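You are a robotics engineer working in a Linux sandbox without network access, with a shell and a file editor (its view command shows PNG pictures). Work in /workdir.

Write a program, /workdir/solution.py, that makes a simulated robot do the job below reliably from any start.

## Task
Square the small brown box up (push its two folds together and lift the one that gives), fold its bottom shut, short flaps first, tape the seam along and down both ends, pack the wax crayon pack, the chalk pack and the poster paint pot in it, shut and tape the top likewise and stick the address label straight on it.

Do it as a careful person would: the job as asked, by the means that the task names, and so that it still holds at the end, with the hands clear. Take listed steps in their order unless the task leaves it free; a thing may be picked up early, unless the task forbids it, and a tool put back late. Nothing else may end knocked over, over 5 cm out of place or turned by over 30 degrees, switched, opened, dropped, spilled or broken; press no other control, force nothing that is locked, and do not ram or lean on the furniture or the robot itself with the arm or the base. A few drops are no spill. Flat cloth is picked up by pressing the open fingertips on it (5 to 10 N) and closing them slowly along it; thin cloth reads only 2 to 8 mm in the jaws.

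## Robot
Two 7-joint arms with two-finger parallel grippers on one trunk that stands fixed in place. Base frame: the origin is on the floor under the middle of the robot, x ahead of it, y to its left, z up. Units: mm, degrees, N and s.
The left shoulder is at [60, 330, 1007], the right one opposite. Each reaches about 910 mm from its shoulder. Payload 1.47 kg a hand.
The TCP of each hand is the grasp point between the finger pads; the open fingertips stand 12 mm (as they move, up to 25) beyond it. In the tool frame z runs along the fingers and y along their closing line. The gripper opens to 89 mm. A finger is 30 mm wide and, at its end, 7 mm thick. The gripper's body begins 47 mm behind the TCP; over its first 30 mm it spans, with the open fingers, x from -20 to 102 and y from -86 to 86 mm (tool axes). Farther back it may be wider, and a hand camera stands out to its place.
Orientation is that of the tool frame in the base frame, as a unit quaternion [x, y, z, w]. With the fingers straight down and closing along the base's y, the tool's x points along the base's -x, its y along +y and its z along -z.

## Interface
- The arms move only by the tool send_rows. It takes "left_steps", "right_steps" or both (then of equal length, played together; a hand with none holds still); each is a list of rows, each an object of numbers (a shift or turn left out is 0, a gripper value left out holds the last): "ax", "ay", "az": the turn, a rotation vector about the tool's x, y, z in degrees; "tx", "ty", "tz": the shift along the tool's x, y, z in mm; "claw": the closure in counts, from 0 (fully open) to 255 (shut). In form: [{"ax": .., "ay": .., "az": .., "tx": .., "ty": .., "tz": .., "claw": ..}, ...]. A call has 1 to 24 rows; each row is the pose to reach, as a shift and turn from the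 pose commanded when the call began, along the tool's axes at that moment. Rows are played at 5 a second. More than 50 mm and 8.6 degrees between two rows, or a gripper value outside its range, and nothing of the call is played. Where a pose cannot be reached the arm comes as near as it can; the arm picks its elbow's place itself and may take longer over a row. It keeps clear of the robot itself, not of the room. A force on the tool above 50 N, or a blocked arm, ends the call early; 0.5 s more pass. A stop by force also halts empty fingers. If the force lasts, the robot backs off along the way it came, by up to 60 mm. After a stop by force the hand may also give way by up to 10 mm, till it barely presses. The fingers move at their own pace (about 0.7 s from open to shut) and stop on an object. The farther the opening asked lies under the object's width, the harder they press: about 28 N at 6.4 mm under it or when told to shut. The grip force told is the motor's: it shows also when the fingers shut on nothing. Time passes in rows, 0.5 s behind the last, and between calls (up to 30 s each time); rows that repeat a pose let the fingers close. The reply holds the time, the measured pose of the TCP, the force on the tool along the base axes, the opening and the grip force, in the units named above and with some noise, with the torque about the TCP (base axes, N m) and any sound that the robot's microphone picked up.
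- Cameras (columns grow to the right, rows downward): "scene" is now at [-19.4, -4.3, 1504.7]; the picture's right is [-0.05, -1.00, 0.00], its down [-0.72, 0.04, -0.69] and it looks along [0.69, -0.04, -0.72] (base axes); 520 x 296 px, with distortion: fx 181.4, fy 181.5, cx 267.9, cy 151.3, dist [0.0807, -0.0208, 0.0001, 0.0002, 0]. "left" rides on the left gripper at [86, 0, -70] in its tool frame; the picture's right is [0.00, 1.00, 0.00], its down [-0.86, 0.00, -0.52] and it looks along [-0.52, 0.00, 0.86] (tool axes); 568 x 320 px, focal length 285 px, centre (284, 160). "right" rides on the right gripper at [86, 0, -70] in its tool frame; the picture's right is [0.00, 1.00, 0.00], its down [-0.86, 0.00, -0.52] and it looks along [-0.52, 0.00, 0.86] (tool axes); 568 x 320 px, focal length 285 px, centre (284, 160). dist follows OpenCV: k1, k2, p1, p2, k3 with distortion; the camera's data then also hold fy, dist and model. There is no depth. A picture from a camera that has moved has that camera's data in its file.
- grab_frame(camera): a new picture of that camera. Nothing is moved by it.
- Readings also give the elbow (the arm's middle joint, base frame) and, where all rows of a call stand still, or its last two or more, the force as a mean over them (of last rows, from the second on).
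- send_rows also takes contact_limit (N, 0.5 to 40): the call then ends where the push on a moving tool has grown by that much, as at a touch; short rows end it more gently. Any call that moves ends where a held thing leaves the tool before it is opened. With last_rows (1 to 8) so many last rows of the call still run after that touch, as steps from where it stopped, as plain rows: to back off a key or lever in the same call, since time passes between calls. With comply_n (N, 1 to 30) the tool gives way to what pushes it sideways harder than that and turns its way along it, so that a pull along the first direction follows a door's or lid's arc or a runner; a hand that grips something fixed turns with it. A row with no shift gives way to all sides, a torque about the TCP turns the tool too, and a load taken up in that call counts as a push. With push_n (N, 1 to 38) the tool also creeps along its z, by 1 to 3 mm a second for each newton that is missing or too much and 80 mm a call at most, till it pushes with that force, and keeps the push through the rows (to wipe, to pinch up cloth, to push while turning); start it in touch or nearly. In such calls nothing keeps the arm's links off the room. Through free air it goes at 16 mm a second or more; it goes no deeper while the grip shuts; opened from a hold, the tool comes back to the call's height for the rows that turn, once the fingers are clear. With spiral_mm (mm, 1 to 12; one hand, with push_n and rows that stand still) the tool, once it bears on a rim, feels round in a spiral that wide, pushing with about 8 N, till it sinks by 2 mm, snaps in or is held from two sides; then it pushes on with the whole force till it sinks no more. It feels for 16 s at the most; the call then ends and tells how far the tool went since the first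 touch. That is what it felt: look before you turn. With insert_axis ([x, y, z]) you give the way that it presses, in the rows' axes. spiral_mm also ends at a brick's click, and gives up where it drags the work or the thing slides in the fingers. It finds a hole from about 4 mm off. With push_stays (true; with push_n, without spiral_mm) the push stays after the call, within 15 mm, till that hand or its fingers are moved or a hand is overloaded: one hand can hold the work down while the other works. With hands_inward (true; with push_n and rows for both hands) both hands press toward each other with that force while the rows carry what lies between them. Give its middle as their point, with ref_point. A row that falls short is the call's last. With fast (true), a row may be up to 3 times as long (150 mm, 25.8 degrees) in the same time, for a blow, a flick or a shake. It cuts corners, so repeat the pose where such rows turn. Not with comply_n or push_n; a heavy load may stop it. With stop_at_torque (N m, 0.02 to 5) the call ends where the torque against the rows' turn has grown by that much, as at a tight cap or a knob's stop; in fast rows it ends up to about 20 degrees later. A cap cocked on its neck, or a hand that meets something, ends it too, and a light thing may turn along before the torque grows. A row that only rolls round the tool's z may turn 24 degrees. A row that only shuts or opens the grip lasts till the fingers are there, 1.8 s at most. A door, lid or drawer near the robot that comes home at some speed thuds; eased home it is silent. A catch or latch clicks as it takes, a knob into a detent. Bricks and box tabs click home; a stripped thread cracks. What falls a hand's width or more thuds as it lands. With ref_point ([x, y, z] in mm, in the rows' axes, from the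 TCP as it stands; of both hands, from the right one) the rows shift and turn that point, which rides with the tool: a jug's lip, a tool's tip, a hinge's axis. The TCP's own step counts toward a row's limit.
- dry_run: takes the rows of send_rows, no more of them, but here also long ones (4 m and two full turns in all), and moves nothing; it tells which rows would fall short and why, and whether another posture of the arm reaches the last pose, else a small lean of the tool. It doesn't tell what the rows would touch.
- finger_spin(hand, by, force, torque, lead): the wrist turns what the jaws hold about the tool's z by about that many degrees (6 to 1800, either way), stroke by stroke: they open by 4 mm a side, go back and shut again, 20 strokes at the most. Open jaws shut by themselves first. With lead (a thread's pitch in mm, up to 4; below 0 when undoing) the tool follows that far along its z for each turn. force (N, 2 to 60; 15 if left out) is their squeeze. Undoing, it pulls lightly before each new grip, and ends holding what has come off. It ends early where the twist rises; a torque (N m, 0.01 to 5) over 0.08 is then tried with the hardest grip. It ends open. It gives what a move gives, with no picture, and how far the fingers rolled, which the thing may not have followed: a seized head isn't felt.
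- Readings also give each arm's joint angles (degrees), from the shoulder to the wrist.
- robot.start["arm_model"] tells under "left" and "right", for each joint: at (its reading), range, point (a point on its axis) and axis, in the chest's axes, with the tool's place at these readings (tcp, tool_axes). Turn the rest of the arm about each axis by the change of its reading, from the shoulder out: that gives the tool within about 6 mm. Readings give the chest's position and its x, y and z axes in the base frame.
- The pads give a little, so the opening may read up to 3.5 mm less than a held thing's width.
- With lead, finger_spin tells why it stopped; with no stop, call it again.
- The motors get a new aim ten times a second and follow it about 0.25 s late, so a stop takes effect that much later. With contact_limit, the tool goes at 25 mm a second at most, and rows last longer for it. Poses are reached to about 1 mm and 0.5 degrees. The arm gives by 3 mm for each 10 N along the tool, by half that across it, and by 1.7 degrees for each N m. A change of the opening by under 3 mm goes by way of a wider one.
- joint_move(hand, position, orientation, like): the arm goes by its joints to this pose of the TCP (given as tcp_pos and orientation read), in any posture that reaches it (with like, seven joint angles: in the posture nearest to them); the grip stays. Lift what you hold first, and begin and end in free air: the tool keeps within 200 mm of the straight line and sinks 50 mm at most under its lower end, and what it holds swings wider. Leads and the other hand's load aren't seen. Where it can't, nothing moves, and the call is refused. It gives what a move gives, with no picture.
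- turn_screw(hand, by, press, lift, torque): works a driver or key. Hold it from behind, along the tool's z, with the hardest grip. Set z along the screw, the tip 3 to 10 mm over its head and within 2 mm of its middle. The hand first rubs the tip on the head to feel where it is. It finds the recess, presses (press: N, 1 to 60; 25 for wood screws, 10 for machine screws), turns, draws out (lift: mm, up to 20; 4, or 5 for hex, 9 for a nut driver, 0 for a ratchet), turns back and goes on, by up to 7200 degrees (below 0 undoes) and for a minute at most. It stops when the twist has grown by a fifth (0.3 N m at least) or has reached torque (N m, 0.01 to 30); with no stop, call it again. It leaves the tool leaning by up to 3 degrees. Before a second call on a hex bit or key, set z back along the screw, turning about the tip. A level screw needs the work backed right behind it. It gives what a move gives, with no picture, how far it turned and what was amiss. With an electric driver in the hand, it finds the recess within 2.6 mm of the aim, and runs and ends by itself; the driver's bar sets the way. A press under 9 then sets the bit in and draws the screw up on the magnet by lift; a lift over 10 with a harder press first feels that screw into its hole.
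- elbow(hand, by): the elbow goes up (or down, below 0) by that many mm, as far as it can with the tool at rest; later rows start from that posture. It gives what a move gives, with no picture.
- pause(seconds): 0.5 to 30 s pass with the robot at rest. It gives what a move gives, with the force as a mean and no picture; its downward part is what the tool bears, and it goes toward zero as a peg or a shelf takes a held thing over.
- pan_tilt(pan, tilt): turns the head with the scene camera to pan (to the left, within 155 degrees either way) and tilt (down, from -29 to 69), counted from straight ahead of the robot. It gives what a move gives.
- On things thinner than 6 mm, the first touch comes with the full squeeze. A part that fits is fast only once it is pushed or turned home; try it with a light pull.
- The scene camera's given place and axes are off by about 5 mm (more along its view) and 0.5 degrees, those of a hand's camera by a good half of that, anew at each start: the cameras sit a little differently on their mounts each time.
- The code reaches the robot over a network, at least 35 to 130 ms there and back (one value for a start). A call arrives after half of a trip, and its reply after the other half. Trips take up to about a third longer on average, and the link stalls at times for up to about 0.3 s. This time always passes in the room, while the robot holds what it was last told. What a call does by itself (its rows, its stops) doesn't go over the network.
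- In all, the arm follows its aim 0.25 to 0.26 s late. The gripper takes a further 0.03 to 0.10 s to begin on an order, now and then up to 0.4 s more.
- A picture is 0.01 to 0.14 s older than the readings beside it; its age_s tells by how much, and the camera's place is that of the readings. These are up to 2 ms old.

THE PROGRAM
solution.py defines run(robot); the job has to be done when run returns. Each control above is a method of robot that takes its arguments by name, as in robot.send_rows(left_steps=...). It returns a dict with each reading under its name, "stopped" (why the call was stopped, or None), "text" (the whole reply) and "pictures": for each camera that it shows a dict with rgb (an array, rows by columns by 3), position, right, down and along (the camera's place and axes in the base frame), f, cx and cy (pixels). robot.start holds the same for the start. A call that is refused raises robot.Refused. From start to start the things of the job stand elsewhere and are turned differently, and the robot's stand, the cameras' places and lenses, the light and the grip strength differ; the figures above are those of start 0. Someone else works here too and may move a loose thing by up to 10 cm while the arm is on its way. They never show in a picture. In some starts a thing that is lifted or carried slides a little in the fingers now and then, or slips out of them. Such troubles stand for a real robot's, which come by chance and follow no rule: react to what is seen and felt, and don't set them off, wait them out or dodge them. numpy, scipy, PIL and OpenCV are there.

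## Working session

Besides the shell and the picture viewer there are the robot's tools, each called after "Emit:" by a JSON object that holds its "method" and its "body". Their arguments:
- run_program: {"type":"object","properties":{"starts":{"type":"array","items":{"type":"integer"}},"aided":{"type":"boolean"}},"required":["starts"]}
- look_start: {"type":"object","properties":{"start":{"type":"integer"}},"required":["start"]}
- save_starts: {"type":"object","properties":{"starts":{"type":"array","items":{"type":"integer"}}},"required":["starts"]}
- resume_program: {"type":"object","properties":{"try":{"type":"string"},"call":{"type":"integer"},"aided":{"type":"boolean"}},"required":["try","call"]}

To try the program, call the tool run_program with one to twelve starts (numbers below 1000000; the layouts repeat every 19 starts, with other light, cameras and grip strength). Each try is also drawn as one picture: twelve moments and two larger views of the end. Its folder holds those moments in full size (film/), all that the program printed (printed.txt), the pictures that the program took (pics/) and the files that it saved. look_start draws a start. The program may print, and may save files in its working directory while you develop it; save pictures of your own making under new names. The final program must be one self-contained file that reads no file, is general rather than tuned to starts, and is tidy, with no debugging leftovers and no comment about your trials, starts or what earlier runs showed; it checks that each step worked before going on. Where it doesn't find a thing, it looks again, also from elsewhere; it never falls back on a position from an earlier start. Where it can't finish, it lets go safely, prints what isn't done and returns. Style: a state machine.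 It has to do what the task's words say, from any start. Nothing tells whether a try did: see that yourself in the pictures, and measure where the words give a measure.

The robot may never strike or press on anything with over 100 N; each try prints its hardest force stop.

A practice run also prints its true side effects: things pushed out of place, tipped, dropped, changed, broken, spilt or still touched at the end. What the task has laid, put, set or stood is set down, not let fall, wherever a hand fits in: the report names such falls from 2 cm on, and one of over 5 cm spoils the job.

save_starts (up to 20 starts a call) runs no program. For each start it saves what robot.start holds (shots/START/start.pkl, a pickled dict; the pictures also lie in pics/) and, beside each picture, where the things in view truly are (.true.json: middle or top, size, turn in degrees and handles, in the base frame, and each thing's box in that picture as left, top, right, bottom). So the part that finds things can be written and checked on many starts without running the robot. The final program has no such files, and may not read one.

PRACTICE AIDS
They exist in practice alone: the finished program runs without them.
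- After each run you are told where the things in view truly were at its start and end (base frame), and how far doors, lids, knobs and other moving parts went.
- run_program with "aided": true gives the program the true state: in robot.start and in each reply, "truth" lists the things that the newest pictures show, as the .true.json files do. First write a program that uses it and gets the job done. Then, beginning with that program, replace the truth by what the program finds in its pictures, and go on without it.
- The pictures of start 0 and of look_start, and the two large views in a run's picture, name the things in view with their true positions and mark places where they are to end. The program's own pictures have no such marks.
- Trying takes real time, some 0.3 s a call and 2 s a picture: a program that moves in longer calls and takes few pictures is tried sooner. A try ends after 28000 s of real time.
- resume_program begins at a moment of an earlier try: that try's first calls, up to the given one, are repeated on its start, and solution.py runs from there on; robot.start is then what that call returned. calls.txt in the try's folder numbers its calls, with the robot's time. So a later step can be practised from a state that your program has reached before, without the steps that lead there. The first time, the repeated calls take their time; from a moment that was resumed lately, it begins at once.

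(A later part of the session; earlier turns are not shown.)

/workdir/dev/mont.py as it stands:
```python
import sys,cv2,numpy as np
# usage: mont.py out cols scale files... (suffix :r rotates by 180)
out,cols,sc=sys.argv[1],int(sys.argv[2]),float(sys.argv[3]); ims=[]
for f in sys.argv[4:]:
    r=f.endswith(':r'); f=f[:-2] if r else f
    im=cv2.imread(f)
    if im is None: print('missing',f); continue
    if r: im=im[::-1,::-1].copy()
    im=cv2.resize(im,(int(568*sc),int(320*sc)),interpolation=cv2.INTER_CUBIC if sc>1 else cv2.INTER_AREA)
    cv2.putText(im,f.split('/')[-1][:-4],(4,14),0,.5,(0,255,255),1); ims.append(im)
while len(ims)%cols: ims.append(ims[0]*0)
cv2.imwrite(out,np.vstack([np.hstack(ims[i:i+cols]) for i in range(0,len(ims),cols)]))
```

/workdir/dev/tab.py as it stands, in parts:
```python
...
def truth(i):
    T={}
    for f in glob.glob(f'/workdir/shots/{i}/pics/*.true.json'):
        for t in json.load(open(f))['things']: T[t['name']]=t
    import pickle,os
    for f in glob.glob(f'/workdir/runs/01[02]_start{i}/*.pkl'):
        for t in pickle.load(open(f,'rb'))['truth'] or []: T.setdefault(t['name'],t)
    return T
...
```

```bash
cd /workdir && cat dev/build.py dev/harness.py dev/lg.sh dev/mv.sh dev/eye.py dev/t3.py dev/tp.py dev/sub.py
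```

```text
"""build.py [--truth] [--stop state[:n]] [--resume mem_file] [--final]"""
import sys,glob,re,os
a=sys.argv[1:]; opt=lambda k,d=None: a[a.index(k)+1] if k in a else d
src=''.join(open(f).read() for f in sorted(glob.glob('/workdir/src/[a-d]_*.py')))
if '--final' not in a:
    st=opt('--stop','none').split(':'); mem=None; call=0
    if opt('--resume'):
        m=re.match(r'mem_(\d+)_(\w+)\.txt',os.path.basename(opt('--resume'))); call=int(m.group(1)); mem=(opt('--state',m.group(2)),open(opt('--resume')).read())
    job=src[src.index('\nclass Job'):]; states=sorted({n for n in re.findall(r'"(\w+)"',src[src.index('HOME = {'):]) if f'    def {n}(self):' in job})
    src+=f"\nSTATES={states}; TRUTH={'--truth' in a}; STOP={[st[0],int(st[1]) if len(st)>1 else 1]}; CALL0={call}; PEEK={opt('--peek','').split(':')}; MEMORY={mem!r}\n"+open('/workdir/dev/harness.py').read()+(open(opt('--extra')).read() if opt('--extra') else '')
open('/workdir/solution.py','w').write(src); compile(src,'solution.py','exec'); print('built',src.count('\n'),'lines')


# ================================================================ DEV HARNESS
import pickle, sys, traceback, time
from numpy import array
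np.set_printoptions(precision=1, suppress=True, linewidth=200)
LOG = open("log.txt", "w")
class Dev: calls = CALL0; looks = 0; state = ""; job = None; truth = {}
def log(*a): print(*a, file=LOG, flush=True)
def ints(v): return " ".join("%.0f" % a for a in v)
def where():
    f = sys._getframe()
    while f and not (f.f_code.co_name == Dev.state and "self" in f.f_locals): f = f.f_back
    return f.f_lineno if f else 0
def brief(T):
    o = []
    t = T.get("small brown box")
    if t: o.append(f"box[{ints(t['centre'])}] y{t['yaw']:.0f} t{t['tilt']}")
    for n, t in sorted(T.items()):
        if "now" in t and ("flap" in n and abs(t["now"]) > (0.5 if Dev.state == "turn_over" else 2.5) and not (Dev.state in ("take_gun", "tape", "lay_gun", "check_tape", "turn_over") and abs(t["now"] - 90) < 1.5) or n.endswith("right wall")): o.append("".join(w[0] for w in n.split()[3:5]) + "=%.0f" % t["now"])
    return " ".join(o)
def things_of(r):
    t = r.get("truth") or []
    if isinstance(t, dict): t = t.get("things", t)
    return {a["name"]: a for a in t}
_call = Arms.call
def call(self, control, **kw):
    try: r = _call(self, control, **kw)
    except Trouble as e: log("REFUSED", e); raise
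    Dev.calls += 1
    if control == "grab_frame": return r
    hs = [h for h in HANDS if h + "_steps" in kw or kw.get("hand") == h]
    extra = [l[:200] for l in r["text"].split("\n") if "heard" in l or "out of reach" in l]
    if r["stopped"]: extra.append("TOUCH" if "as much as" in r["stopped"] else "STOP " + r["stopped"][:120])
    log(Dev.calls, "L%d" % where(), "t%.0f" % r["clock"], *[f"|{h[0]} {ints(self.pose(h).p)} F {ints(self.force(h))} w{self.opening(h):.0f} J {ints(r[h + '_joint angles'])}" for h in hs],
        *[f"|({h[0]} F {ints(self.force(h))})" for h in HANDS if h not in hs and norm(self.force(h)) > 2.5], "|", brief(things_of(r)), *extra)
    if Dev.state == "tape" and Dev.job.gun_grasp: log("      roller s%.1f h%.1f" % Dev.job.roller_place(), "F %.1f %.1f" % (self.force("right") @ Dev.job.box.along, self.force("right")[2]))
    if PEEK[0] == Dev.state and Dev.calls >= int(PEEK[2]):
        for h in PEEK[1].split(","):
            cv2.imwrite("p%03d_%s.png" % (Dev.calls, h), _call(self, "grab_frame", camera=h)["pictures"][h]["rgb"][:, :, ::-1]); Dev.calls += 1
    return r
Arms.call = call
def picture(arms, hand):
    r = arms.call("grab_frame", camera=hand); p = r["pictures"][hand]; T = things_of(r)
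    name = "v%03d_%s_%s" % (Dev.calls, Dev.state, hand[0])
    cv2.imwrite(name + ".png", p["rgb"][:, :, ::-1])
    pickle.dump(dict(cam={k: v for k, v in p.items() if k != "rgb"}, hand=hand, truth=T, line=where(), memory=memory(Dev.job),
                     readings={k: v for k, v in arms.readings.items() if k.startswith(HANDS)}), open(name + ".pkl", "wb"))
    log(Dev.calls, "LOOK", name, brief(T)); Dev.truth = {**Dev.truth, **T}
    return p
Arms.picture = keep = picture
def memory(job):
    with np.printoptions(precision=4, floatmode="maxprec", threshold=10**6):
        return repr(dict(job={k: v for k, v in job.__dict__.items() if k not in ("arms", "eyes")}, mounts=job.eyes.mounts, carrying=job.arms.carrying))
def error(fit):
    T = Dev.truth; pre = "small brown box"
    t = T.get({"box": pre, "tape gun": "red tape gun"}.get(fit.name, fit.name))
    if t is None: return ""
    c = np.array(t["centre"])
    if isinstance(fit, (Tube, Box)):
        th = ([T[pre + n]["now"] for n in (" right wall", " left wall") if pre + n in T] + [fit.opened if isinstance(fit, Tube) else 90])[0]
    if isinstance(fit, Tube): d = [*(fit.fold - c + 112 * heading(t["yaw"]))[:2], wrap(fit.angle - t["yaw"] - 90), fit.opened - th]
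    elif isinstance(fit, Box):
        s = 1 if fit.bottom_up else -1; a = t["yaw"] + 90; e = fit.foot - c - s * HALF_WIDTH * heading(a + s * (th - 90))
        d = [e @ fit.along, e @ fit.across, wrap(fit.angle - a), fit.shear - s * (th - 90)]
    elif isinstance(fit, Gun): d = [*(fit.roller - c - turn(Z, t["yaw"]) @ [143.5, -50, 0])[:2], wrap(fit.angle - t["yaw"])]
    else: d = [*(fit.foot - c)[:2], 0 if fit.name == POT else wrap(fit.angle - t["yaw"] - 90, 180)]
    return "err " + " ".join("%.1f" % v for v in d) + (" BIG" if np.abs(d).max() > 4 else "")
_best = Eyes.best_fit
def best_fit(self, views, guess, extent):
    t0 = time.process_time(); s, fit = _best(self, views, guess, extent)
    more = "shear %.1f flaps %s" % (fit.shear, ints(fit.flaps.values())) if isinstance(fit, Box) else "opened %.0f" % fit.opened if isinstance(fit, Tube) else ""
    log(Dev.calls, "SEE", fit.name, "sup %.2f" % s, ints(fit.middle), "a%.1f" % fit.angle, more, error(fit), "cpu %.1f" % (time.process_time() - t0))
    return s, fit
Eyes.best_fit = best_fit
class Halt(Exception): pass
def wrap_state(name):
    method = getattr(Job, name)
    def wrapped(self):
        if name == STOP[0]:
            STOP[1] -= 1
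            if STOP[1] <= 0: raise Halt()
        Dev.state = name; log("=====", name, Dev.calls)
        open("mem_%03d_%s.txt" % (Dev.calls, name), "w").write(memory(self))
        try: return method(self)
        except Trouble as e:
            log("!!!!! TROUBLE", Dev.calls, [f.lineno for f in traceback.extract_tb(sys.exc_info()[2]) if f.name == name], e); print("@%d" % Dev.calls, end=" ")
            if name not in RECOVERY:
                for h in HANDS: keep(self.arms, h)
            raise
    setattr(Job, name, wrapped)
for name in STATES: wrap_state(name)
def run(robot):
    job = Dev.job = Job(Arms(robot), Eyes())
    if MEMORY:
        m = eval(MEMORY[1]); job.__dict__.update(m["job"]); job.eyes.mounts[:] = m["mounts"]; job.arms.carrying = m["carrying"]; job.state = MEMORY[0]
    try: job.run(); print("END", job.state, Dev.calls)
    except Halt: print("HALT", job.state, Dev.calls)
    except Exception as e:
        tb = traceback.extract_tb(sys.exc_info()[2]); log(traceback.format_exc())
        print("CRASH", Dev.state, "call", Dev.calls, [f.lineno for f in tb if f.name == Dev.state], repr(e)[:200])
        for h in HANDS: keep(job.arms, h)
#!/bin/bash
# lg.sh run from to [J]: compact log
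if [ -z "$4" ]; then F='s/ J( -?[0-9]+){7}//g'; else F='s/zzzz//'; fi
awk -v a=$2 -v b=$3 '($1+0>=a && $1+0<=b) || (/^=====/ && $3+0>=a && $3+0<=b)' /workdir/runs/$1/log.txt | sed -E "$F" | sed -E 's/ -0 / 0 /g' | sed -E "s/ L[0-9]+ t/ t/; s/box\[/[/; s/ t90//; s/ \| / /" | cut -c1-${W:-230}
#!/bin/bash
# mv.sh run cols scale n1 n2 ... : montage of a run's kept pictures by call number
r=$1; c=$2; s=$3; shift 3; fs=()
for n in "$@"; do fs+=($(ls /workdir/runs/$r/[vp]$(printf %03d $n)_*.png | head -1)); done
rm -f /workdir/m.png; /workdir/dev/py /workdir/dev/mont.py /workdir/m.png $c $s "${fs[@]}"
import sys,glob,pickle,types,time,numpy as np,cv2
from scipy.spatial.transform import Rotation as Rot
src=''.join(open(f).read() for f in sorted(glob.glob('/workdir/src/[a-d]_*.py')))
M=types.ModuleType('sol'); sys.modules['sol']=M; exec(compile(src,'sol','exec'),M.__dict__)
np.set_printoptions(precision=1,suppress=True,linewidth=190)
X,Y,Z=M.X,M.Y,M.Z
def load(eyes,f):
    d=pickle.load(open(f[:-4]+'.pkl','rb')); R=d['readings']
    hands=[(M.Pose(np.array(R[h+'_tcp_pos']),Rot.from_quat(R[h+'_orientation']).as_matrix()),R[h+'_gripper_width']) for h in M.HANDS]
    v=M.View({**d['cam'],'rgb':cv2.imread(f[:-4]+'.png')[:,:,::-1]},eyes.mounts[M.HANDS.index(d['hand'])],hands)
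    v.truth=d['truth']; v.file=f; v.d=d; return v
def views(eyes,run,pat): return [load(eyes,f) for f in sorted(glob.glob(f'/workdir/runs/{run}/v*_{pat}.png'))]
def merged(vs):
    T={}
    for v in vs: T.update(v.truth)
    return T
def mem(v): return eval(v.d['memory'],{**M.__dict__,'array':np.array})
def t_tube(T):
    t=T['small brown box']; th=[T[n]['now'] for n in ('small brown box right wall','small brown box left wall') if n in T]+[180-T[n]['now'] for n in('small brown box back wall',) if n in T]
    return M.Tube(M.at_height(np.array(t['centre'])-112*M.heading(t['yaw']),732),t['yaw']+90,th[0] if th else 2)
def t_gun(T):
    t=T['red tape gun']; return M.Gun(M.at_height(np.array(t['centre'])+M.turn(Z,t['yaw'])@[143.5,-50,0],759),t['yaw'])
def t_thing(T,n):
    t=T[n]; return M.Thing(n,M.at_height(t['centre'],t['foot_top_z'][0]+(n==M.LABEL)),M.wrap(t['yaw']+90,180),M.SIZES[n])
def t_box(T,prior):
    t=T['small brown box']; a=t['yaw']+90; pre='small brown box '
    th=[T[pre+n]['now'] for n in('right wall','left wall') if pre+n in T]+[180-T[pre+n]['now'] for n in('back wall',) if pre+n in T]
    s=1 if prior.bottom_up else -1; shear=s*(th[0]-90) if th else prior.shear
    names=dict(far='right',near='left',left='back' if s>0 else 'front',right='front' if s>0 else 'back')
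    flaps={k:T.get(pre+v+(' bottom flap' if s>0 else ' top flap'),{'now':prior.flaps[k]})['now'] for k,v in names.items()}
    return M.Box(M.at_height(np.array(t['centre'])+s*M.HALF_WIDTH*M.heading(a+shear),732),a,prior.bottom_up,shear,flaps)
def draw(v,things,sc=2,crop=None):
    im=cv2.imread(v.file[:-4]+'.png'); im=np.clip(im*(110/im.mean()),0,255).astype(np.uint8); im[np.isnan(v.rgb[...,0])]//=2
    im=cv2.resize(im,None,fx=sc,fy=sc,interpolation=cv2.INTER_CUBIC); allp=[]
    for t in things:
        sh=t.shape(); o,seen,px,cl=v.edges(sh,2); P=v.project(o.points(sh)); allp.append(P)
        for p,s,c in zip(P,seen,cl): cv2.circle(im,tuple(np.int32((p+.5)*sc*4)),5,(0,255,0) if c>.35 else (0,0,255) if s else (255,255,0),-1,cv2.LINE_AA,2)
    if crop:
        c=(np.median(np.vstack(allp),axis=0)*sc).astype(int) if crop is True else np.int32(np.array(crop)*sc); x=np.clip(c[0]-284,0,im.shape[1]-568); y=np.clip(c[1]-200,0,im.shape[0]-400); im=im[y:y+400,x:x+568].copy()
    cv2.putText(im,v.file.split('runs/')[-1][:-4],(4,14),0,.45,(0,255,255)); return im
def sheet(ims,cols):
    ims=list(ims)
    while len(ims)%cols: ims.append(ims[0]*0)
    cv2.imwrite('/workdir/m.png',np.vstack([np.hstack(ims[i:i+cols]) for i in range(0,len(ims),cols)]))
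class Dims:
    def __init__(s,L,spread): s.L=L; s.L0=list(L); s.SPREAD=spread
    def varied(s,*d): s.L[:]=[a+b for a,b in zip(s.L0,d)]; return s
    def shape(s): return []
RUNS=[r.split('/')[-1] for r in sorted(glob.glob('/workdir/runs/04*_start*')) if len(glob.glob(r+'/v*_survey_?.png'))>=6]
import os
def calibrated(run):
    e=M.Eyes(); f=f'/workdir/runs/{run}/mounts.npy'
    if os.path.exists(f): e.mounts[:]=np.load(f); return e
    vs=views(e,run,'survey_?'); e.find(vs[:2],M.Thing(M.MAT,np.array([680,-300,730.]),0,M.SIZES[M.MAT]),(60,170),(0,)); mat=e.last[1]
    e.find(vs[:2],M.Tube(mat.top+187*Y,0),(70,70),range(-40,41,5)); e.fit(vs,[mat,e.last[1]],True); np.save(f,e.mounts); return e
from eye import *
import glob,re
for run in sys.argv[1:]:
    e=M.Eyes(); L=open(f'/workdir/runs/{run}/log.txt').read().split('\n')
    for i,l in enumerate(L):
        if l.startswith('===== tape'):
            n=[re.search(r'v\d+_take_gun_r',x).group() for x in L[i-9:i] if 'LOOK' in x][-2:]
            im=[cv2.GaussianBlur(np.float32(cv2.imread(f'/workdir/runs/{run}/{x}.png')[:,:,::-1]),(0,0),.8) for x in n]
            m=[(x[...,0]-x[...,1]>2*abs(x[...,1]-x[...,2])+15) for x in im]
            c=[np.argwhere(x[:270]).mean(0) for x in m]
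            print(run,'xor %.2f'%((m[0]^m[1]).sum()/m[0].sum()),'area %.2f'%(m[1].sum()/m[0].sum()),(c[1]-c[0]).round(),re.search(r'\d\.\d\d',L[i-1]).group() if 'seat' in L[i-1] else '')
    V=views(e,run,'check_tape')
    for k in range(0,len(V)-2,3):
        m=mem(V[k+2]); e.mounts[:]=m['mounts']; box=m['job']['box']; out=''
        for name,v,pts in (('far',V[k+2],[(-113.5,h) for h in (-60,-45,-30,-10)]),('top',V[k],[(s,0) for s in (-100,0,100)]),('near',V[k],[(113.5,h) for h in (-10,-30,-45,-60)])):
            out+=' '+name
            for s,h in pts:
                a=np.arange(-60,61,1.); t=v.sample('brown',v.project(np.array([[box.point(s,x,h) for x in a]])))[0]
                base=np.nanmedian(t[abs(a)>42]); mid=np.nanmedian(t[abs(a)<8]); on=a[t>(base+mid)/2]
                out+=' %.1f'%(mid-base)+('@%.0f'%np.median(on) if mid-base>.3 else '')
        print('  ',out)
import sys,re
for run in sys.argv[1:]:
    L=open(f'/workdir/runs/{run}/log.txt').read().split('\n'); out=[]; print('--',run)
    for i,l in enumerate(L):
        if l.startswith(('EXP','!!!!')): out.append('\n'+l[:150]+'\n')
        if l.startswith('===== tape'): out.append('\n')
        if l.strip().startswith('roller') and ' |r ' in L[i-1]:
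            p=L[i-1]; m=re.search(r's(\S+) h(\S+) F (\S+) (\S+)',l); h=re.search(r'heard: ([a-z, ]*[a-z])',p)
            snd=''.join(w.strip()[0].upper() for w in h.group(1).split(',')) if h else ''
            s,hh,F,Fz=map(float,m.groups())
            out.append(f"{p.split()[0]}[{s:.1f},{hh:.1f}|{F:.1f},{Fz:.1f}]{snd}{'*' if 'TOUCH' in p else '!' if 'STOP' in p else ''}")
    print(' '.join(out))
def sub(f,pairs):
    s=open(f).read()
    for a,b in pairs:
        assert s.count(a)==1,(s.count(a),a)
        s=s.replace(a,b)
    open(f,'w').write(s)
```

```bash
cd /workdir && cat dev/mock.py dev/kin.py; ls runs | tail -20
```

```text
import sys,glob,pickle,numpy as np
sys.path.insert(0,'/workdir/dev')
from scipy.spatial.transform import Rotation as Rot
from scipy.spatial import cKDTree
from kin import Kin, load as kload
import tab
src=''.join(open(f).read() for f in sorted(glob.glob('/workdir/src/[a-d]_*.py')))
import types; M=types.ModuleType('sol'); sys.modules['sol']=M; exec(compile(src,'sol','exec'),M.__dict__)
M.need=lambda c,m:None; M.log=lambda *a:None; M.Job.gun_seat=lambda s:np.ones(3,bool)
np.set_printoptions(precision=0,suppress=True,linewidth=190)
K=kload(0)
def jac(k,q):
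    pp,RR,P,A=k.fk(q,True); return pp,RR,np.vstack([np.cross(A,pp-P).T,200*A.T]),P
def step(k,q,pose):
    for it in range(12):
        pp,RR,J,P=jac(k,q); e=np.r_[pose.p-pp,200*Rot.from_matrix(pose.R@RR.T).as_rotvec()]
        n=np.linalg.norm(e)
        if n<.7: break
        free=np.ones(7,bool)
        for _ in range(3):
            Jf=J*free; dq=np.degrees(Jf.T@np.linalg.solve(Jf@Jf.T+25*np.eye(6),e*min(1,18/n))); bad=(q+dq<k.rng[:,0]+1)|(q+dq>k.rng[:,1]-1)
            if not (bad&free).any(): break
            free&=~bad
        q=np.clip(q+dq,k.rng[:,0]+1,k.rng[:,1]-1)
    return q,n,np.linalg.svd(J*(np.minimum(q-k.rng[:,0],k.rng[:,1]-q)>2),compute_uv=False)[-1],P
def margin(k,q):
    m=np.minimum(q-k.rng[:,0],k.rng[:,1]-q); return m.min(),int(m.argmin())+1
def track(h,q,poses):
    k=K[h]; out=[]
    for p in poses:
        q0=q; q,e,sv,P=step(k,q,p); out.append((q,e,sv,margin(k,q)[0],P[3],P[4]))
    return out
def solutions(h,pose,n=150,seed=0):
    k=K[h]; rng=np.random.default_rng(seed); S=[]
    for _ in range(n):
        q,e=k.ik(pose.p,pose.R,rng.uniform(k.rng[:,0]+15,k.rng[:,1]-15),40)
        if e<.5 and all(np.abs(q-s).max()>12 for s in S): S.append(q)
    return S
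def nearest(h,pose,like):
    k=K[h]; like=np.array(like,float); q,e=k.ik(pose.p,pose.R,like,60); C=[q] if e<.5 else []
    if not C or np.linalg.norm(q-like)>50: C+=sorted(solutions(h,pose,30),key=lambda q:np.linalg.norm(q-like))[:2]
    out=[]
    for q in C:
        for _ in range(40):
            J=jac(k,q)[2]; n=np.linalg.svd(J)[2][-1]; d=np.clip(n@(like-q),-6,6)
            q2=step(k,q+d*n*.7,pose)[0]
            if abs(d)<.5 or margin(k,q2)[0]<2: break
            q=q2
        out.append(q)
    return min(out,key=lambda q:np.linalg.norm(q-like))
class S: state=''; job=None; notes={}; rows=[]; count={}
def line():
    f=sys._getframe()
    while f and f.f_code.co_name!=S.state: f=f.f_back
    return f.f_lineno if f else 0
def note(kind,val,bad,extra=''):
    if bad:
        k=(S.state+str(S.count[S.state]),kind)
        if k not in S.notes or bad>S.notes[k][0]: S.notes[k]=(bad,round(val),'L%d'%line(),extra)
class Mock:
    class Refused(Exception): pass
    def __init__(s,i,check=True):
        s.start=pickle.load(open(f'/workdir/shots/{i}/start.pkl','rb')); s.docheck=check
        s.q={h:np.array(s.start[h+'_joint angles']) for h in M.HANDS}; s.w=dict(left=89.,right=89.)
        s.P={h:M.Pose(np.array(s.start[h+'_tcp_pos']),Rot.from_quat(s.start[h+'_orientation']).as_matrix()) for h in M.HANDS}; s.t=0; s.n=0
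    def reply(s,stopped=None):
        r=dict(stopped=stopped,text='',clock=s.t); s.n+=1
        for h in M.HANDS: r.update({h+'_tcp_pos':s.P[h].p,h+'_orientation':Rot.from_matrix(s.P[h].R).as_quat(),h+'_gripper_width':s.w[h],h+'_contact_force':np.zeros(3),h+'_joint angles':s.q[h],h+'_elbow':K[h].fk(s.q[h],True)[2][3]})
        if S.state=='square_up': r['right_contact_force']=np.array([0,-16.,0])
        if S.state=='tape': r['text']='heard: rip, snap' if S.job.arms.pose('right').R[2,2]>S.snap else ''
        return r
    def check(s,hs,swing=False):
        for h in hs:
            s.q[h],e,sv,P=step(K[h],s.q[h],s.P[h]); m,j=margin(K[h],s.q[h]); q=s.q[h]
            S.rows.append((S.state+str(S.count[S.state]),line(),h,s.P[h],q,swing))
            note(h[0]+' ik',e,max(0,e-2),q); note(h[0]+' j%d'%j,m,max(0,7-m),q); note(h[0]+' sv',sv,max(0,SV-sv)*(abs(q[4])+abs(q[0])>8),q)
        if not s.docheck: return
        pts={h:M.hand_points(round(s.w[h]))@s.P[h].R.T+s.P[h].p for h in M.HANDS}
        d=cKDTree(pts['left']).query(pts['right'])[0].min(); note('hands',d,max(0,22-d))
        for h in hs:
            sp=M.span(h,s.P[h]); note(h[0]+' span',sp,max(0,sp-632,150-sp))
            if S.job.gun and S.state!='survey':
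                for t in S.job.obstacles():
                    if t.name=='box' or (t.name in('gun','tape roll') and 'gun' in S.state) or (S.state in('fetch','pass_on','pack') and t.name==M.GOODS[min(2,len(S.job.packed))]) or (t.name==M.LABEL and 'label' in S.state): continue
                    d=t.distance(pts[h]); note(h[0]+' '+t.name,d,max(0,10-d))
            on=pts[h][pts[h][:,0]>490]
            if len(on) and S.state not in('square_up','straighten'): z=on[:,2].min()-730; note(h[0]+' table',z,max(0,-z))
    def send_rows(s,left_steps=None,right_steps=None,**kw):
        st={h:v for h,v in zip(M.HANDS,(left_steps,right_steps)) if v}; P0=dict(s.P); n=len(next(iter(st.values()))); assert n<=24
        for i in range(n):
            for h,rows in st.items():
                r=rows[i]; new=M.Pose(P0[h].p+P0[h].R@[r['tx'],r['ty'],r['tz']],P0[h].R@Rot.from_rotvec([r['ax'],r['ay'],r['az']],degrees=True).as_matrix())
                assert M.norm(new.p-s.P[h].p)<50 and M.norm(new.turn_to(s.P[h]))<8.6,(S.state,line())
                s.t+=max(.2,M.norm(new.p-s.P[h].p)/25*('contact_limit' in kw))/len(st); s.P[h]=new
                if 'claw' in r: s.w[h]=89*(1-r['claw']/255)
            s.check(st)
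            if S.state=='tape' and 'right' in st and kw.get('contact_limit')==2 and S.job.roller_place()[0]>-126: return s.reply('as much as')
            if S.state=='tape' and 'right' in st and kw.get('contact_limit')==2.5 and S.job.roller_place()[1]<13: return s.reply('as much as')
        s.t+=.6; r=s.reply()
        if 'push_n' in kw: r[next(iter(st))+'_contact_force']=np.array([0,0,kw['push_n']*1.])
        return r
    def joint_move(s,hand,position,orientation,like):
        s.P[hand]=M.Pose(np.array(position),Rot.from_quat(orientation).as_matrix()); s.q[hand]=nearest(hand,s.P[hand],like); s.t+=4; s.check([hand],True); return s.reply()
    def elbow(s,hand,by):
        k=K[hand]; q=s.q[hand]; z=lambda q:k.fk(q,True)[2][3][2]; goal=z(q)+by
        for _ in range(200):
            if abs(z(q)-goal)<2: break
            v=np.linalg.svd(jac(k,q)[2])[2][-1]; q=step(k,q+v*2*np.sign((z(q+v)-z(q))*(goal-z(q))),s.P[hand])[0]
        s.q[hand]=q; s.t+=3; return s.reply()
    def pause(s,seconds): return s.reply()
SV=22; S.snap=2
MATY={}
class E:
    def __init__(s,i,yaw=-5):
        s.T=T=tab.truth(i); s.yaw=yaw; s.n=0
        if i==16: s.T=T={**tab.truth(10),**s.T}
        t=T['small brown box']; g=T['red tape gun']
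        s.first={n:M.Thing(n,M.at_height(T[n]['centre'],805 if n==M.LABEL else 730),M.wrap(T[n]['yaw']+90,180),M.SIZES[n]) for n in (*M.GOODS,M.LABEL)}
        s.first['box']=M.Tube(M.at_height(np.array(t['centre'])-112*M.heading(t['yaw']),732),t['yaw']+90)
        s.first['tape gun']=M.Gun(M.at_height(np.array(g['centre'])+M.turn(M.Z,g['yaw'])@[143.5,-50,0],759),g['yaw'])
        s.first[M.MAT]=M.Thing(M.MAT,np.array([727. if i in(7,13) else 677.5,MATY.get(i,s.first['box'].middle[1]),730]),0,M.SIZES[M.MAT])
    def view(s,arms,hand): s.n+=1
    def fit(s,views,things,**k): return things
    def best_fit(s,views,prior,extent=0): return 1,s.find(views,prior)
    def find(s,views,prior,extent=0):
        if S.state=='survey': return s.first[prior.name]
        if S.state=='fold_short_flaps' and prior.flaps['far']>90 and prior.bottom_up: return M.replace(prior,angle=prior.angle+s.yaw)
        return prior
    def __getattr__(s,n): return lambda *a,**k:1
def play(i,check=True,yaw=-5):
    r=Mock(i,check); S.notes={}; S.rows=[]; S.count={}; job=S.job=M.Job(M.Arms(r),E(i,yaw)); state='survey'; seq=[]
    while state and len(seq)<60:
        S.state=state; seq.append(state); S.count[state]=S.count.get(state,0)+1
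        try: state=getattr(job,state)()
        except Exception as e:
            import traceback; print(traceback.format_exc()[-600:]); break
    return r,job,seq
if __name__=='__main__':
    for a in sys.argv[1:]:
        if '=' in a: exec(a,M.__dict__)
    for i in [int(a) for a in sys.argv[1:] if a.isdigit()]:
        r,job,seq=play(i,'-k' not in sys.argv,(-1,-4,-8)[i%3])
        print('==',i,'t',round(r.t),'calls',r.n,'pics',job.eyes.n,'relays',seq.count('pass_on'),'guns',seq.count('take_gun'),'y',job.work_place[1])
        for k,v in S.notes.items(): print('  ',*k,*v[1:])
import numpy as np, pickle
from scipy.spatial.transform import Rotation as Rot
def rodr(a,t):
    K=np.array([[0,-a[2],a[1]],[a[2],0,-a[0]],[-a[1],a[0],0]]); return np.eye(3)+np.sin(t)*K+(1-np.cos(t))*K@K
class Kin:
    def __init__(s,m,chest=(0,0,1007.)):
        s.at=np.array(m['at']); s.rng=np.array(m['range']); s.pt=np.array(m['point'])+chest; s.ax=np.array(m['axis']); s.ax/=np.linalg.norm(s.ax,axis=1)[:,None]
        s.tcp=np.array(m['tcp'])+chest; s.R=np.array(m['tool_axes']).T
    def fk(s,q,full=False):
        R=np.eye(3); t=np.zeros(3); P=[];A=[]
        for i in range(7):
            P.append(R@s.pt[i]+t); A.append(R@s.ax[i])
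            Ri=rodr(s.ax[i],np.radians(q[i]-s.at[i])); t=t+R@(s.pt[i]-Ri@s.pt[i]); R=R@Ri
        p=R@s.tcp+t
        if full: return p,R@s.R,np.array(P),np.array(A)
        return p,R@s.R
    def ik(s,p,R,q,it=60):
        q=np.array(q,float)
        for k in range(it):
            p1,R1,P,A=s.fk(q,True)
            e=np.r_[p-p1,200*Rot.from_matrix(R@R1.T).as_rotvec()]
            if np.linalg.norm(e)<.3: break
            J=np.vstack([np.cross(A,p1-P).T,200*A.T])
            free=np.ones(7,bool)
            for _ in range(2):
                Jf=J*free; dq=np.degrees(Jf.T@np.linalg.solve(Jf@Jf.T+100*np.eye(6),e)); dq*=min(1,20/(np.abs(dq).max()+1e-9))
                free&=~(((q+dq)<s.rng[:,0]+2)|((q+dq)>s.rng[:,1]-2))
            q=np.clip(q+dq,s.rng[:,0]+2,s.rng[:,1]-2)
        return q,np.linalg.norm(e)
def load(i=16):
    st=pickle.load(open(f'/workdir/shots/{i}/start.pkl','rb'))
    return {h:Kin(st['arm_model'][h]) for h in('left','right')}
if __name__=='__main__':
    np.set_printoptions(precision=1,suppress=True,linewidth=150)
    K=load()
    for h,k in K.items():
        p,R,P,A=k.fk(np.zeros(7),True); print(h,p,R,P,A,sep='\n')
    print(K['right'].fk([78.3, -34.5, -44.4, 119.7, -23.4, 86.7, -139.2]))
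054_start26
055_start20
056_start23
057_start20
057_start23
057_start26
058_start20
059_start20
060_start20
061_start26
062_start26
063_start26
064_start100
064_start101
064_start102
064_start103
064_start104
064_start96
064_start97
064_start99
```

```bash
cd /workdir && for r in 96 97 102; do echo "-- $r"; n=$(grep -m1 '===== turn_over' runs/064_start$r/log.txt | awk '{print $3}'); W=170 dev/lg.sh 064_start$r $n $((n+16)); done; sed -i "s/views(e,run,'check_tape')/views(e,run,'check_tape*')/" dev/t3.py; dev/py dev/t3.py 064_start97 064_start100 064_start101 064_start96 064_start99 064_start102 064_start103 064_start104
```

```text
-- 96
161 t395 |l 590 330 1060 F -1 0 1 w89 [569 -314 858] y-42 rw=91
===== turn_over 161
162 t400 |l 488 -76 931 F 0 1 1 w26 [569 -314 858] y-42 bt=2 ft=1 rw=91
163 t401 |l 437 -192 862 F 0 1 0 w26 [569 -314 858] y-42 bt=2 ft=1 rw=91
164 t404 |r 625 -265 925 F 0 1 0 w89 [569 -314 858] y-42 bt=2 ft=1 rw=91
165 t406 |r 627 -263 922 F -4 2 22 w89 [570 -312 858] y-42 bt=4 ft=-1 rw=91
166 t407 |r 626 -264 922 F -4 2 22 w89 [570 -313 858] y-42 bt=3 rw=91
167 t409 |l 462 -222 746 F 0 0 0 w26 |(r F -3 2 23) [569 -314 858] y-42 bt=2 rw=91
168 t410 |l 471 -230 748 F 0 0 0 w26 |(r F -1 -1 2) [575 -320 858] y-41 bt=2 lt=2 rw=91 TOUCH
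169 t412 |r 628 -268 923 F 1 1 2 w89 [576 -320 858] y-41 bt=1 ft=1 lt=2 rw=91
170 t414 |l 494 -248 752 F -1 0 0 w26 |(r F 1 0 3) [603 -331 858] y-35 bt=1 ft=1 lt=5 rw=91
171 t415 |l 494 -248 752 F -1 1 0 w0 |(r F 0 -2 2) [603 -331 858] y-35 bt=1 ft=1 lt=2 rw=91
172 LOOK v172_turn_over_l [603 -331 858] y-35 ft=1 lt=2 rw=91
173 LOOK v173_turn_over_r [603 -331 858] y-35 ft=1 lt=2 rw=91
-- 97
163 t406 |l 590 330 1060 F 0 0 -1 w89 [572 -288 858] y-36 rw=90
===== turn_over 163
164 t412 |l 484 -73 933 F 0 -0 0 w26 [572 -288 858] y-36 bt=1 rw=90
165 t413 |l 428 -182 864 F 0 0 0 w26 [572 -288 858] y-36 bt=1 rw=90
166 t416 |r 625 -231 926 F 0 0 1 w89 [572 -288 858] y-36 bt=1 rw=90
167 t418 |r 628 -228 922 F -4 2 22 w89 [574 -285 858] y-36 bt=4 ft=-2 rw=90
168 t419 |r 625 -232 923 F -3 3 22 w89 [572 -288 858] y-36 bt=1 ft=1 rw=90
169 t421 |l 456 -204 749 F -1 0 0 w26 |(r F -2 3 22) [572 -289 858] y-36 ft=1 rw=90
170 t423 |l 489 -229 750 F -4 2 -1 w26 |(r F -2 2 21) [572 -289 858] y-36 ft=1 lt=38 rw=90
171 t424 |l 490 -230 750 F 0 2 0 w3 |(r F -2 1 22) [573 -290 858] y-36 lt=38 rw=90
172 t426 |r 622 -236 936 F -1 0 -1 w88 [574 -290 861] y-36 t91 bt=-1 lt=38 rw=90
173 t428 |r 542 -511 1073 F 0 0 0 w88 [574 -290 860] y-36 t91 bt=-1 lt=38
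174 t433 |l 523 -196 964 F 0 0 -1 w3 [663 -179 918] y-37 t155 bt=-1 lt=38
175 t436 |l 584 -120 921 F 0 1 -2 w3 [675 -169 813] y-37 t99 bt=-1 ft=-1 lt=38
176 t438 |l 592 -112 905 F 0 0 -1 w3 [675 -173 796] y-37 t91 bt=-1 ft=-1 lt=38
177 t439 |l 592 -112 893 F 0 -0 1 w3 [673 -173 785] y-37 bt=-1 lt=38 TOUCH
178 t445 |r 704 -196 893 F 0 0 1 w34 [673 -173 785] y-37 bt=-1 lt=38 rw=90
179 t446 |r 704 -196 893 F 0 -1 0 w4 [673 -173 785] y-37 bt=-1 lt=38 rw=90
-- 102
166 t400 |l 590 330 1060 F 0 1 0 w89 [610 -288 858] y-36 rw=91
===== turn_over 166
167 t406 |l 499 -87 922 F -1 1 0 w26 [610 -288 858] y-36 bt=2 rw=91
168 t408 |l 462 -184 860 F 0 -1 0 w26 [610 -288 858] y-36 bt=2 rw=91
169 t411 |r 662 -228 927 F 1 0 0 w88 [610 -288 858] y-36 bt=2 rw=91
170 t413 |r 664 -227 922 F -4 1 22 w89 [612 -286 858] y-36 bt=4 ft=-2 rw=91
171 t414 |r 664 -228 922 F -4 3 22 w89 [611 -287 858] y-36 bt=3 ft=-1 rw=91
172 t416 |l 494 -199 752 F 0 0 1 w26 |(r F -4 2 21) [611 -287 858] y-36 bt=3 ft=-1 rw=91
173 t418 |l 510 -213 750 F 0 0 0 w26 [621 -297 858] y-34 bt=2 lt=1 rw=91 TOUCH
174 t420 |r 668 -233 923 F 1 1 3 w90 [621 -296 858] y-34 bt=2 lt=1 rw=91
175 t422 |l 526 -229 750 F 0 1 0 w26 [644 -301 858] y-27 lt=5 rw=91
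176 t423 |l 526 -229 750 F 2 0 -0 w0 |(r F 0 -1 2) [644 -301 858] y-27 lt=1 rw=91
177 LOOK v177_turn_over_l [644 -301 858] y-27 lt=1 rw=91
178 LOOK v178_turn_over_r [644 -301 858] y-27 lt=1 rw=91
064_start97 xor 0.04 area 0.97 [ 2. -6.] 0.23
064_start97 xor 0.03 area 0.98 [ 1. -4.] 0.19
    far 0.9@4 1.0@4 1.0@4 0.9@4 top 1.3@0 1.4@0 1.4@0 near 1.1@1 1.0@0 0.9@0 0.7@1
    far 0.9@1 0.9@1 1.0@1 1.0@2 top 1.4@0 1.4@0 1.5@-0 near 1.0@0 1.0@0 1.0@0 0.9@0
064_start100 xor 0.02 area 1.00 [ 1. -1.] 0.22
064_start100 xor 0.03 area 0.99 [ 0. -3.] 0.24
    far 0.7@1 1.1@0 1.1@0 1.1@0 top 1.4@1 1.4@0 1.5@0 near 1.1@0 1.0@0 1.0@0 0.4@1
    far 1.0@-2 1.1@-2 1.1@-2 1.2@-2 top 1.4@0 1.4@0 1.5@0 near 1.0@0 1.0@0 1.0@0 1.0@0
064_start101 xor 0.02 area 0.99 [-1. -1.] 0.31
064_start101 xor 0.02 area 0.99 [-0. -1.] 0.29
    far 0.3 1.1@-2 1.1@-2 1.1@-2 top 1.3@0 1.4@0 1.5@0 near 1.1@0 1.1@0 1.0@0 0.6@0
    far 1.0@-1 1.0@-1 1.0@-2 1.1@-2 top 1.3@0 1.4@0 1.5@0 near 1.0@0 1.0@0 1.0@0 0.9@0
064_start96 xor 0.03 area 0.99 [-1.  0.] 0.25
    far 0.4@2 1.2@-2 1.2@-2 1.2@-2 top 1.4@0 1.4@0 1.4@0 near 1.1@0 1.0@0 1.0@0 0.9@0
064_start99 xor 0.02 area 1.01 [-1.  2.] 0.24
    far 0.2 1.1@-2 1.1@-2 1.2@-2 top 1.3@2 1.4@0 1.5@-0 near 1.1@-0 1.1@-0 1.0@0 0.4@-0
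064_start102 xor 0.03 area 1.00 [-1.  1.] 0.30
    far 0.4@2 1.0@-2 0.9@-2 1.0@-2 top 1.4@0 1.4@0 1.5@0 near 1.1@0 1.0@0 1.0@0 0.8@0
064_start103 xor 0.04 area 0.99 [-0. -1.] 0.41
    far 0.6@3 1.0@2 0.9@2 0.9@2 top 1.4@0 1.4@0 1.5@0 near 1.2@0 1.1@0 1.0@0 0.6@0
064_start104 xor 0.06 area 0.94 [-3. -4.] 0.23
    far 0.4@-0 1.2@-3 1.2@-3 1.2@-3 top 1.4@0 1.4@0 1.5@-0 near 1.1@0 1.0@0 1.0@0 0.7@0
```

```bash
cd /workdir && cat dev/tab.py && dev/py - <<'E'
import sys; sys.path.insert(0,'dev')
import tab, numpy as np
for i in range(19):
    T=tab.truth(i)
    o=[]
    for n,s in (('small brown box','B'),('wax crayon pack','cr'),('chalk pack','ch'),('poster paint pot','po'),('address label','L')):
        t=T.get(n)
        if t: o.append(f"{s} {t['centre'][0]:.0f},{t['centre'][1]:.0f} {((t['yaw']+180)%180-90):.0f}")
    print(i,' | '.join(o))
print([n for n in tab.truth(1)])
E
```

```text
import json,glob,numpy as np,cv2
np.set_printoptions(precision=0,suppress=True,linewidth=200)
def truth(i):
    T={}
    for f in glob.glob(f'/workdir/shots/{i}/pics/*.true.json'):
        for t in json.load(open(f))['things']: T[t['name']]=t
    import pickle,os
    for f in glob.glob(f'/workdir/runs/01[02]_start{i}/*.pkl'):
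        for t in pickle.load(open(f,'rb'))['truth'] or []: T.setdefault(t['name'],t)
    return T
if __name__=='__main__':
  ims=[]
  for i in range(19):
    T=truth(i); b=T['small brown box']; c=np.array(b['centre'][:2]); y=np.radians(b['yaw']); e=-np.array([np.cos(y),np.sin(y)])
    A=c+110*e; C=c-260*e
    im=np.full((330,540,3),255,np.uint8)
    P=lambda p:(int((330-p[1])*.5),int((1050-p[0])*.5))
    a=np.array([e[1],-e[0]])
    cv2.polylines(im,[np.array([P(q) for q in (A+125*a,A-125*a,C-125*a,C+125*a)])],True,(0,80,160))
    for n,t in T.items():
        if 'box' in n or 'size' not in t: continue
        yy=np.radians(t['yaw']); u=np.array([np.cos(yy),np.sin(yy)]); v=np.array([-u[1],u[0]]); s=t['size']; cc=np.array(t['centre'][:2])
        cv2.polylines(im,[np.array([P(cc+k*u*s[0]/2+l*v*s[1]/2) for k,l in((1,1),(1,-1),(-1,-1),(-1,1))])],True,(0,0,0))
    for r in(725,830): cv2.circle(im,P((60,330)),r//2,(255,0,0)); cv2.circle(im,P((60,-330)),r//2,(0,160,0))
    for x in range(400,1001,100): cv2.putText(im,str(x),(0,P((x,0))[1]),0,.35,(0,0,0))
    for x in range(-700,301,100): cv2.putText(im,str(x),(P((0,x))[0]-10,325),0,.3,(0,0,0))
    cv2.putText(im,str(i),(500,20),0,.6,(0,0,255)); ims.append(im)
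    print(i,'A',A,'C',C,'yaw',b['yaw'],'reachL',np.hypot(*(A-[60,330])).round(),'reachR',np.hypot(*(C-[60,-330])).round(),[ (n[:5],t['centre'][:2],t['yaw']) for n,t in T.items() if 'feeder' in n or 'tape' in n])
  ims.append(ims[0]*0)
  cv2.imwrite('m.png',np.vstack([np.hstack(ims[i:i+4]) for i in range(0,20,4)]))
0 B 693,-188 -4 | cr 578,16 1 | ch 627,155 -20 | po 742,216 -69 | L 848,35 -2
1 B 656,-293 -3 | cr 592,-68 -15 | ch 578,50 82 | po 554,138 83 | L 806,-21 18
2 B 696,-184 5 | cr 560,-35 4 | ch 580,71 44 | po 569,198 -23 | L 858,16 -18
3 B 642,-189 1 | cr 640,253 -13 | ch 619,123 31 | po 714,-24 40 | L 843,58 0
4 B 644,-276 31 | cr 555,53 25 | ch 743,209 49 | po 639,-38 85 | L 685,70 -1
5 B 714,-195 -32 | cr 602,27 -65 | ch 625,203 -75 | po 777,191 22 | L 797,54 10
6 B 650,-237 2 | cr 640,20 11 | ch 605,132 -50 | po 592,230 -34 | L 803,42 12
7 B 664,-192 10 | cr 692,10 6 | ch 654,100 -14 | po 763,204 21 | L 875,45 -4
8 B 676,-198 -9 | cr 585,63 -37 | ch 708,87 -90 | po 683,223 81 | L 838,50 -2
9 B 643,-295 -13 | cr 599,-77 -41 | ch 576,17 0 | po 671,133 -15 | L 847,-72 -32
10 B 673,-185 0 | cr 663,132 -87 | ch 573,219 69 | po 577,93 80 | L 803,40 0
11 B 630,-286 0 | cr 596,-10 74 | ch 814,188 -4 | po 598,110 26 | L 784,43 -13
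12 B 660,-141 -3 | cr 598,72 -17 | ch 630,157 -1 | po 747,219 -33 | L 774,92 6
13 B 660,-202 2 | cr 671,-2 14 | ch 711,86 -12 | po 874,241 -10 | L 845,47 -12
14 B 608,-261 9 | cr 569,-52 18 | ch 553,38 13 | po 732,137 -51 | L 711,-1 -4
15 B 661,-113 4 | cr 584,279 5 | ch 609,133 67 | po 708,299 -18 | L 796,143 11
16 B 673,-185 0 | cr 598,2 3 | ch 593,90 -4 | po 687,173 36 | L 803,40 0
17 B 617,-324 1 | cr 626,-103 2 | ch 595,-4 89 | po 692,190 5 | L 842,-54 -11
18 B 656,-223 -4 | cr 641,18 18 | ch 621,142 -77 | po 755,158 84 | L 819,34 -20
['small brown box', 'wax crayon pack', 'small brown box inside', 'chalk pack', 'poster paint pot', 'address label', 'small brown box back bottom flap', 'small brown box front bottom flap', 'small brown box left bottom flap', 'small brown box back wall', 'small brown box left wall', 'small brown box back top flap', 'small brown box front top flap', 'small brown box left top flap', 'red tape gun', 'label feeder']
```

```bash
cd /workdir && ls runs/064_start97/v*.png | sed 's/.*\///' | tr '\n' ' '; grep -l "lost its load" runs/*/log.txt
```

```text
v004_survey_r.png v005_survey_l.png v007_survey_l.png v009_survey_r.png v012_survey_r.png v016_survey_l.png v019_survey_l.png v023_survey_l.png v026_face_box_r.png v027_face_box_l.png v043_square_up_r.png v065_fold_short_flaps_l.png v066_fold_short_flaps_r.png v075_fold_short_flaps_l.png v095_fold_long_flaps_r.png v099_take_gun_r.png v101_take_gun_r.png v110_take_gun_r.png v112_take_gun_r.png v116_take_gun_r.png v119_take_gun_r.png v157_check_tape_l.png v158_check_tape_r.png v160_check_tape_r.png v188_turn_over_r.png v198_spread_flaps_r.png v201_fetch_l.png v218_fetch_r.png v234_pack_r.png v238_fetch_r.png v253_pack_r.png v256_fetch_l.png v272_fetch_r.png v289_pack_r.png v295_fold_short_flaps_l.png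 v296_fold_short_flaps_r.png v305_fold_short_flaps_l.png v323_fold_long_flaps_r.png v327_take_gun_r.png v329_take_gun_r.png v333_take_gun_r.png v336_take_gun_r.png v375_take_gun_r.png v377_take_gun_r.png v387_check_tape_l.png v388_check_tape_r.png v390_check_tape_r.png v395_take_label_l.png v406_stick_label_r.png v408_stick_label_r.png v430_stick_label_r.png runs/042_start0/log.txt
runs/045_start0/log.txt
runs/047_start23/log.txt
```

```bash
cd /workdir && dev/mv.sh 064_start97 3 0.8 5 201 238 272 289 430
```

```text
(no output)
```

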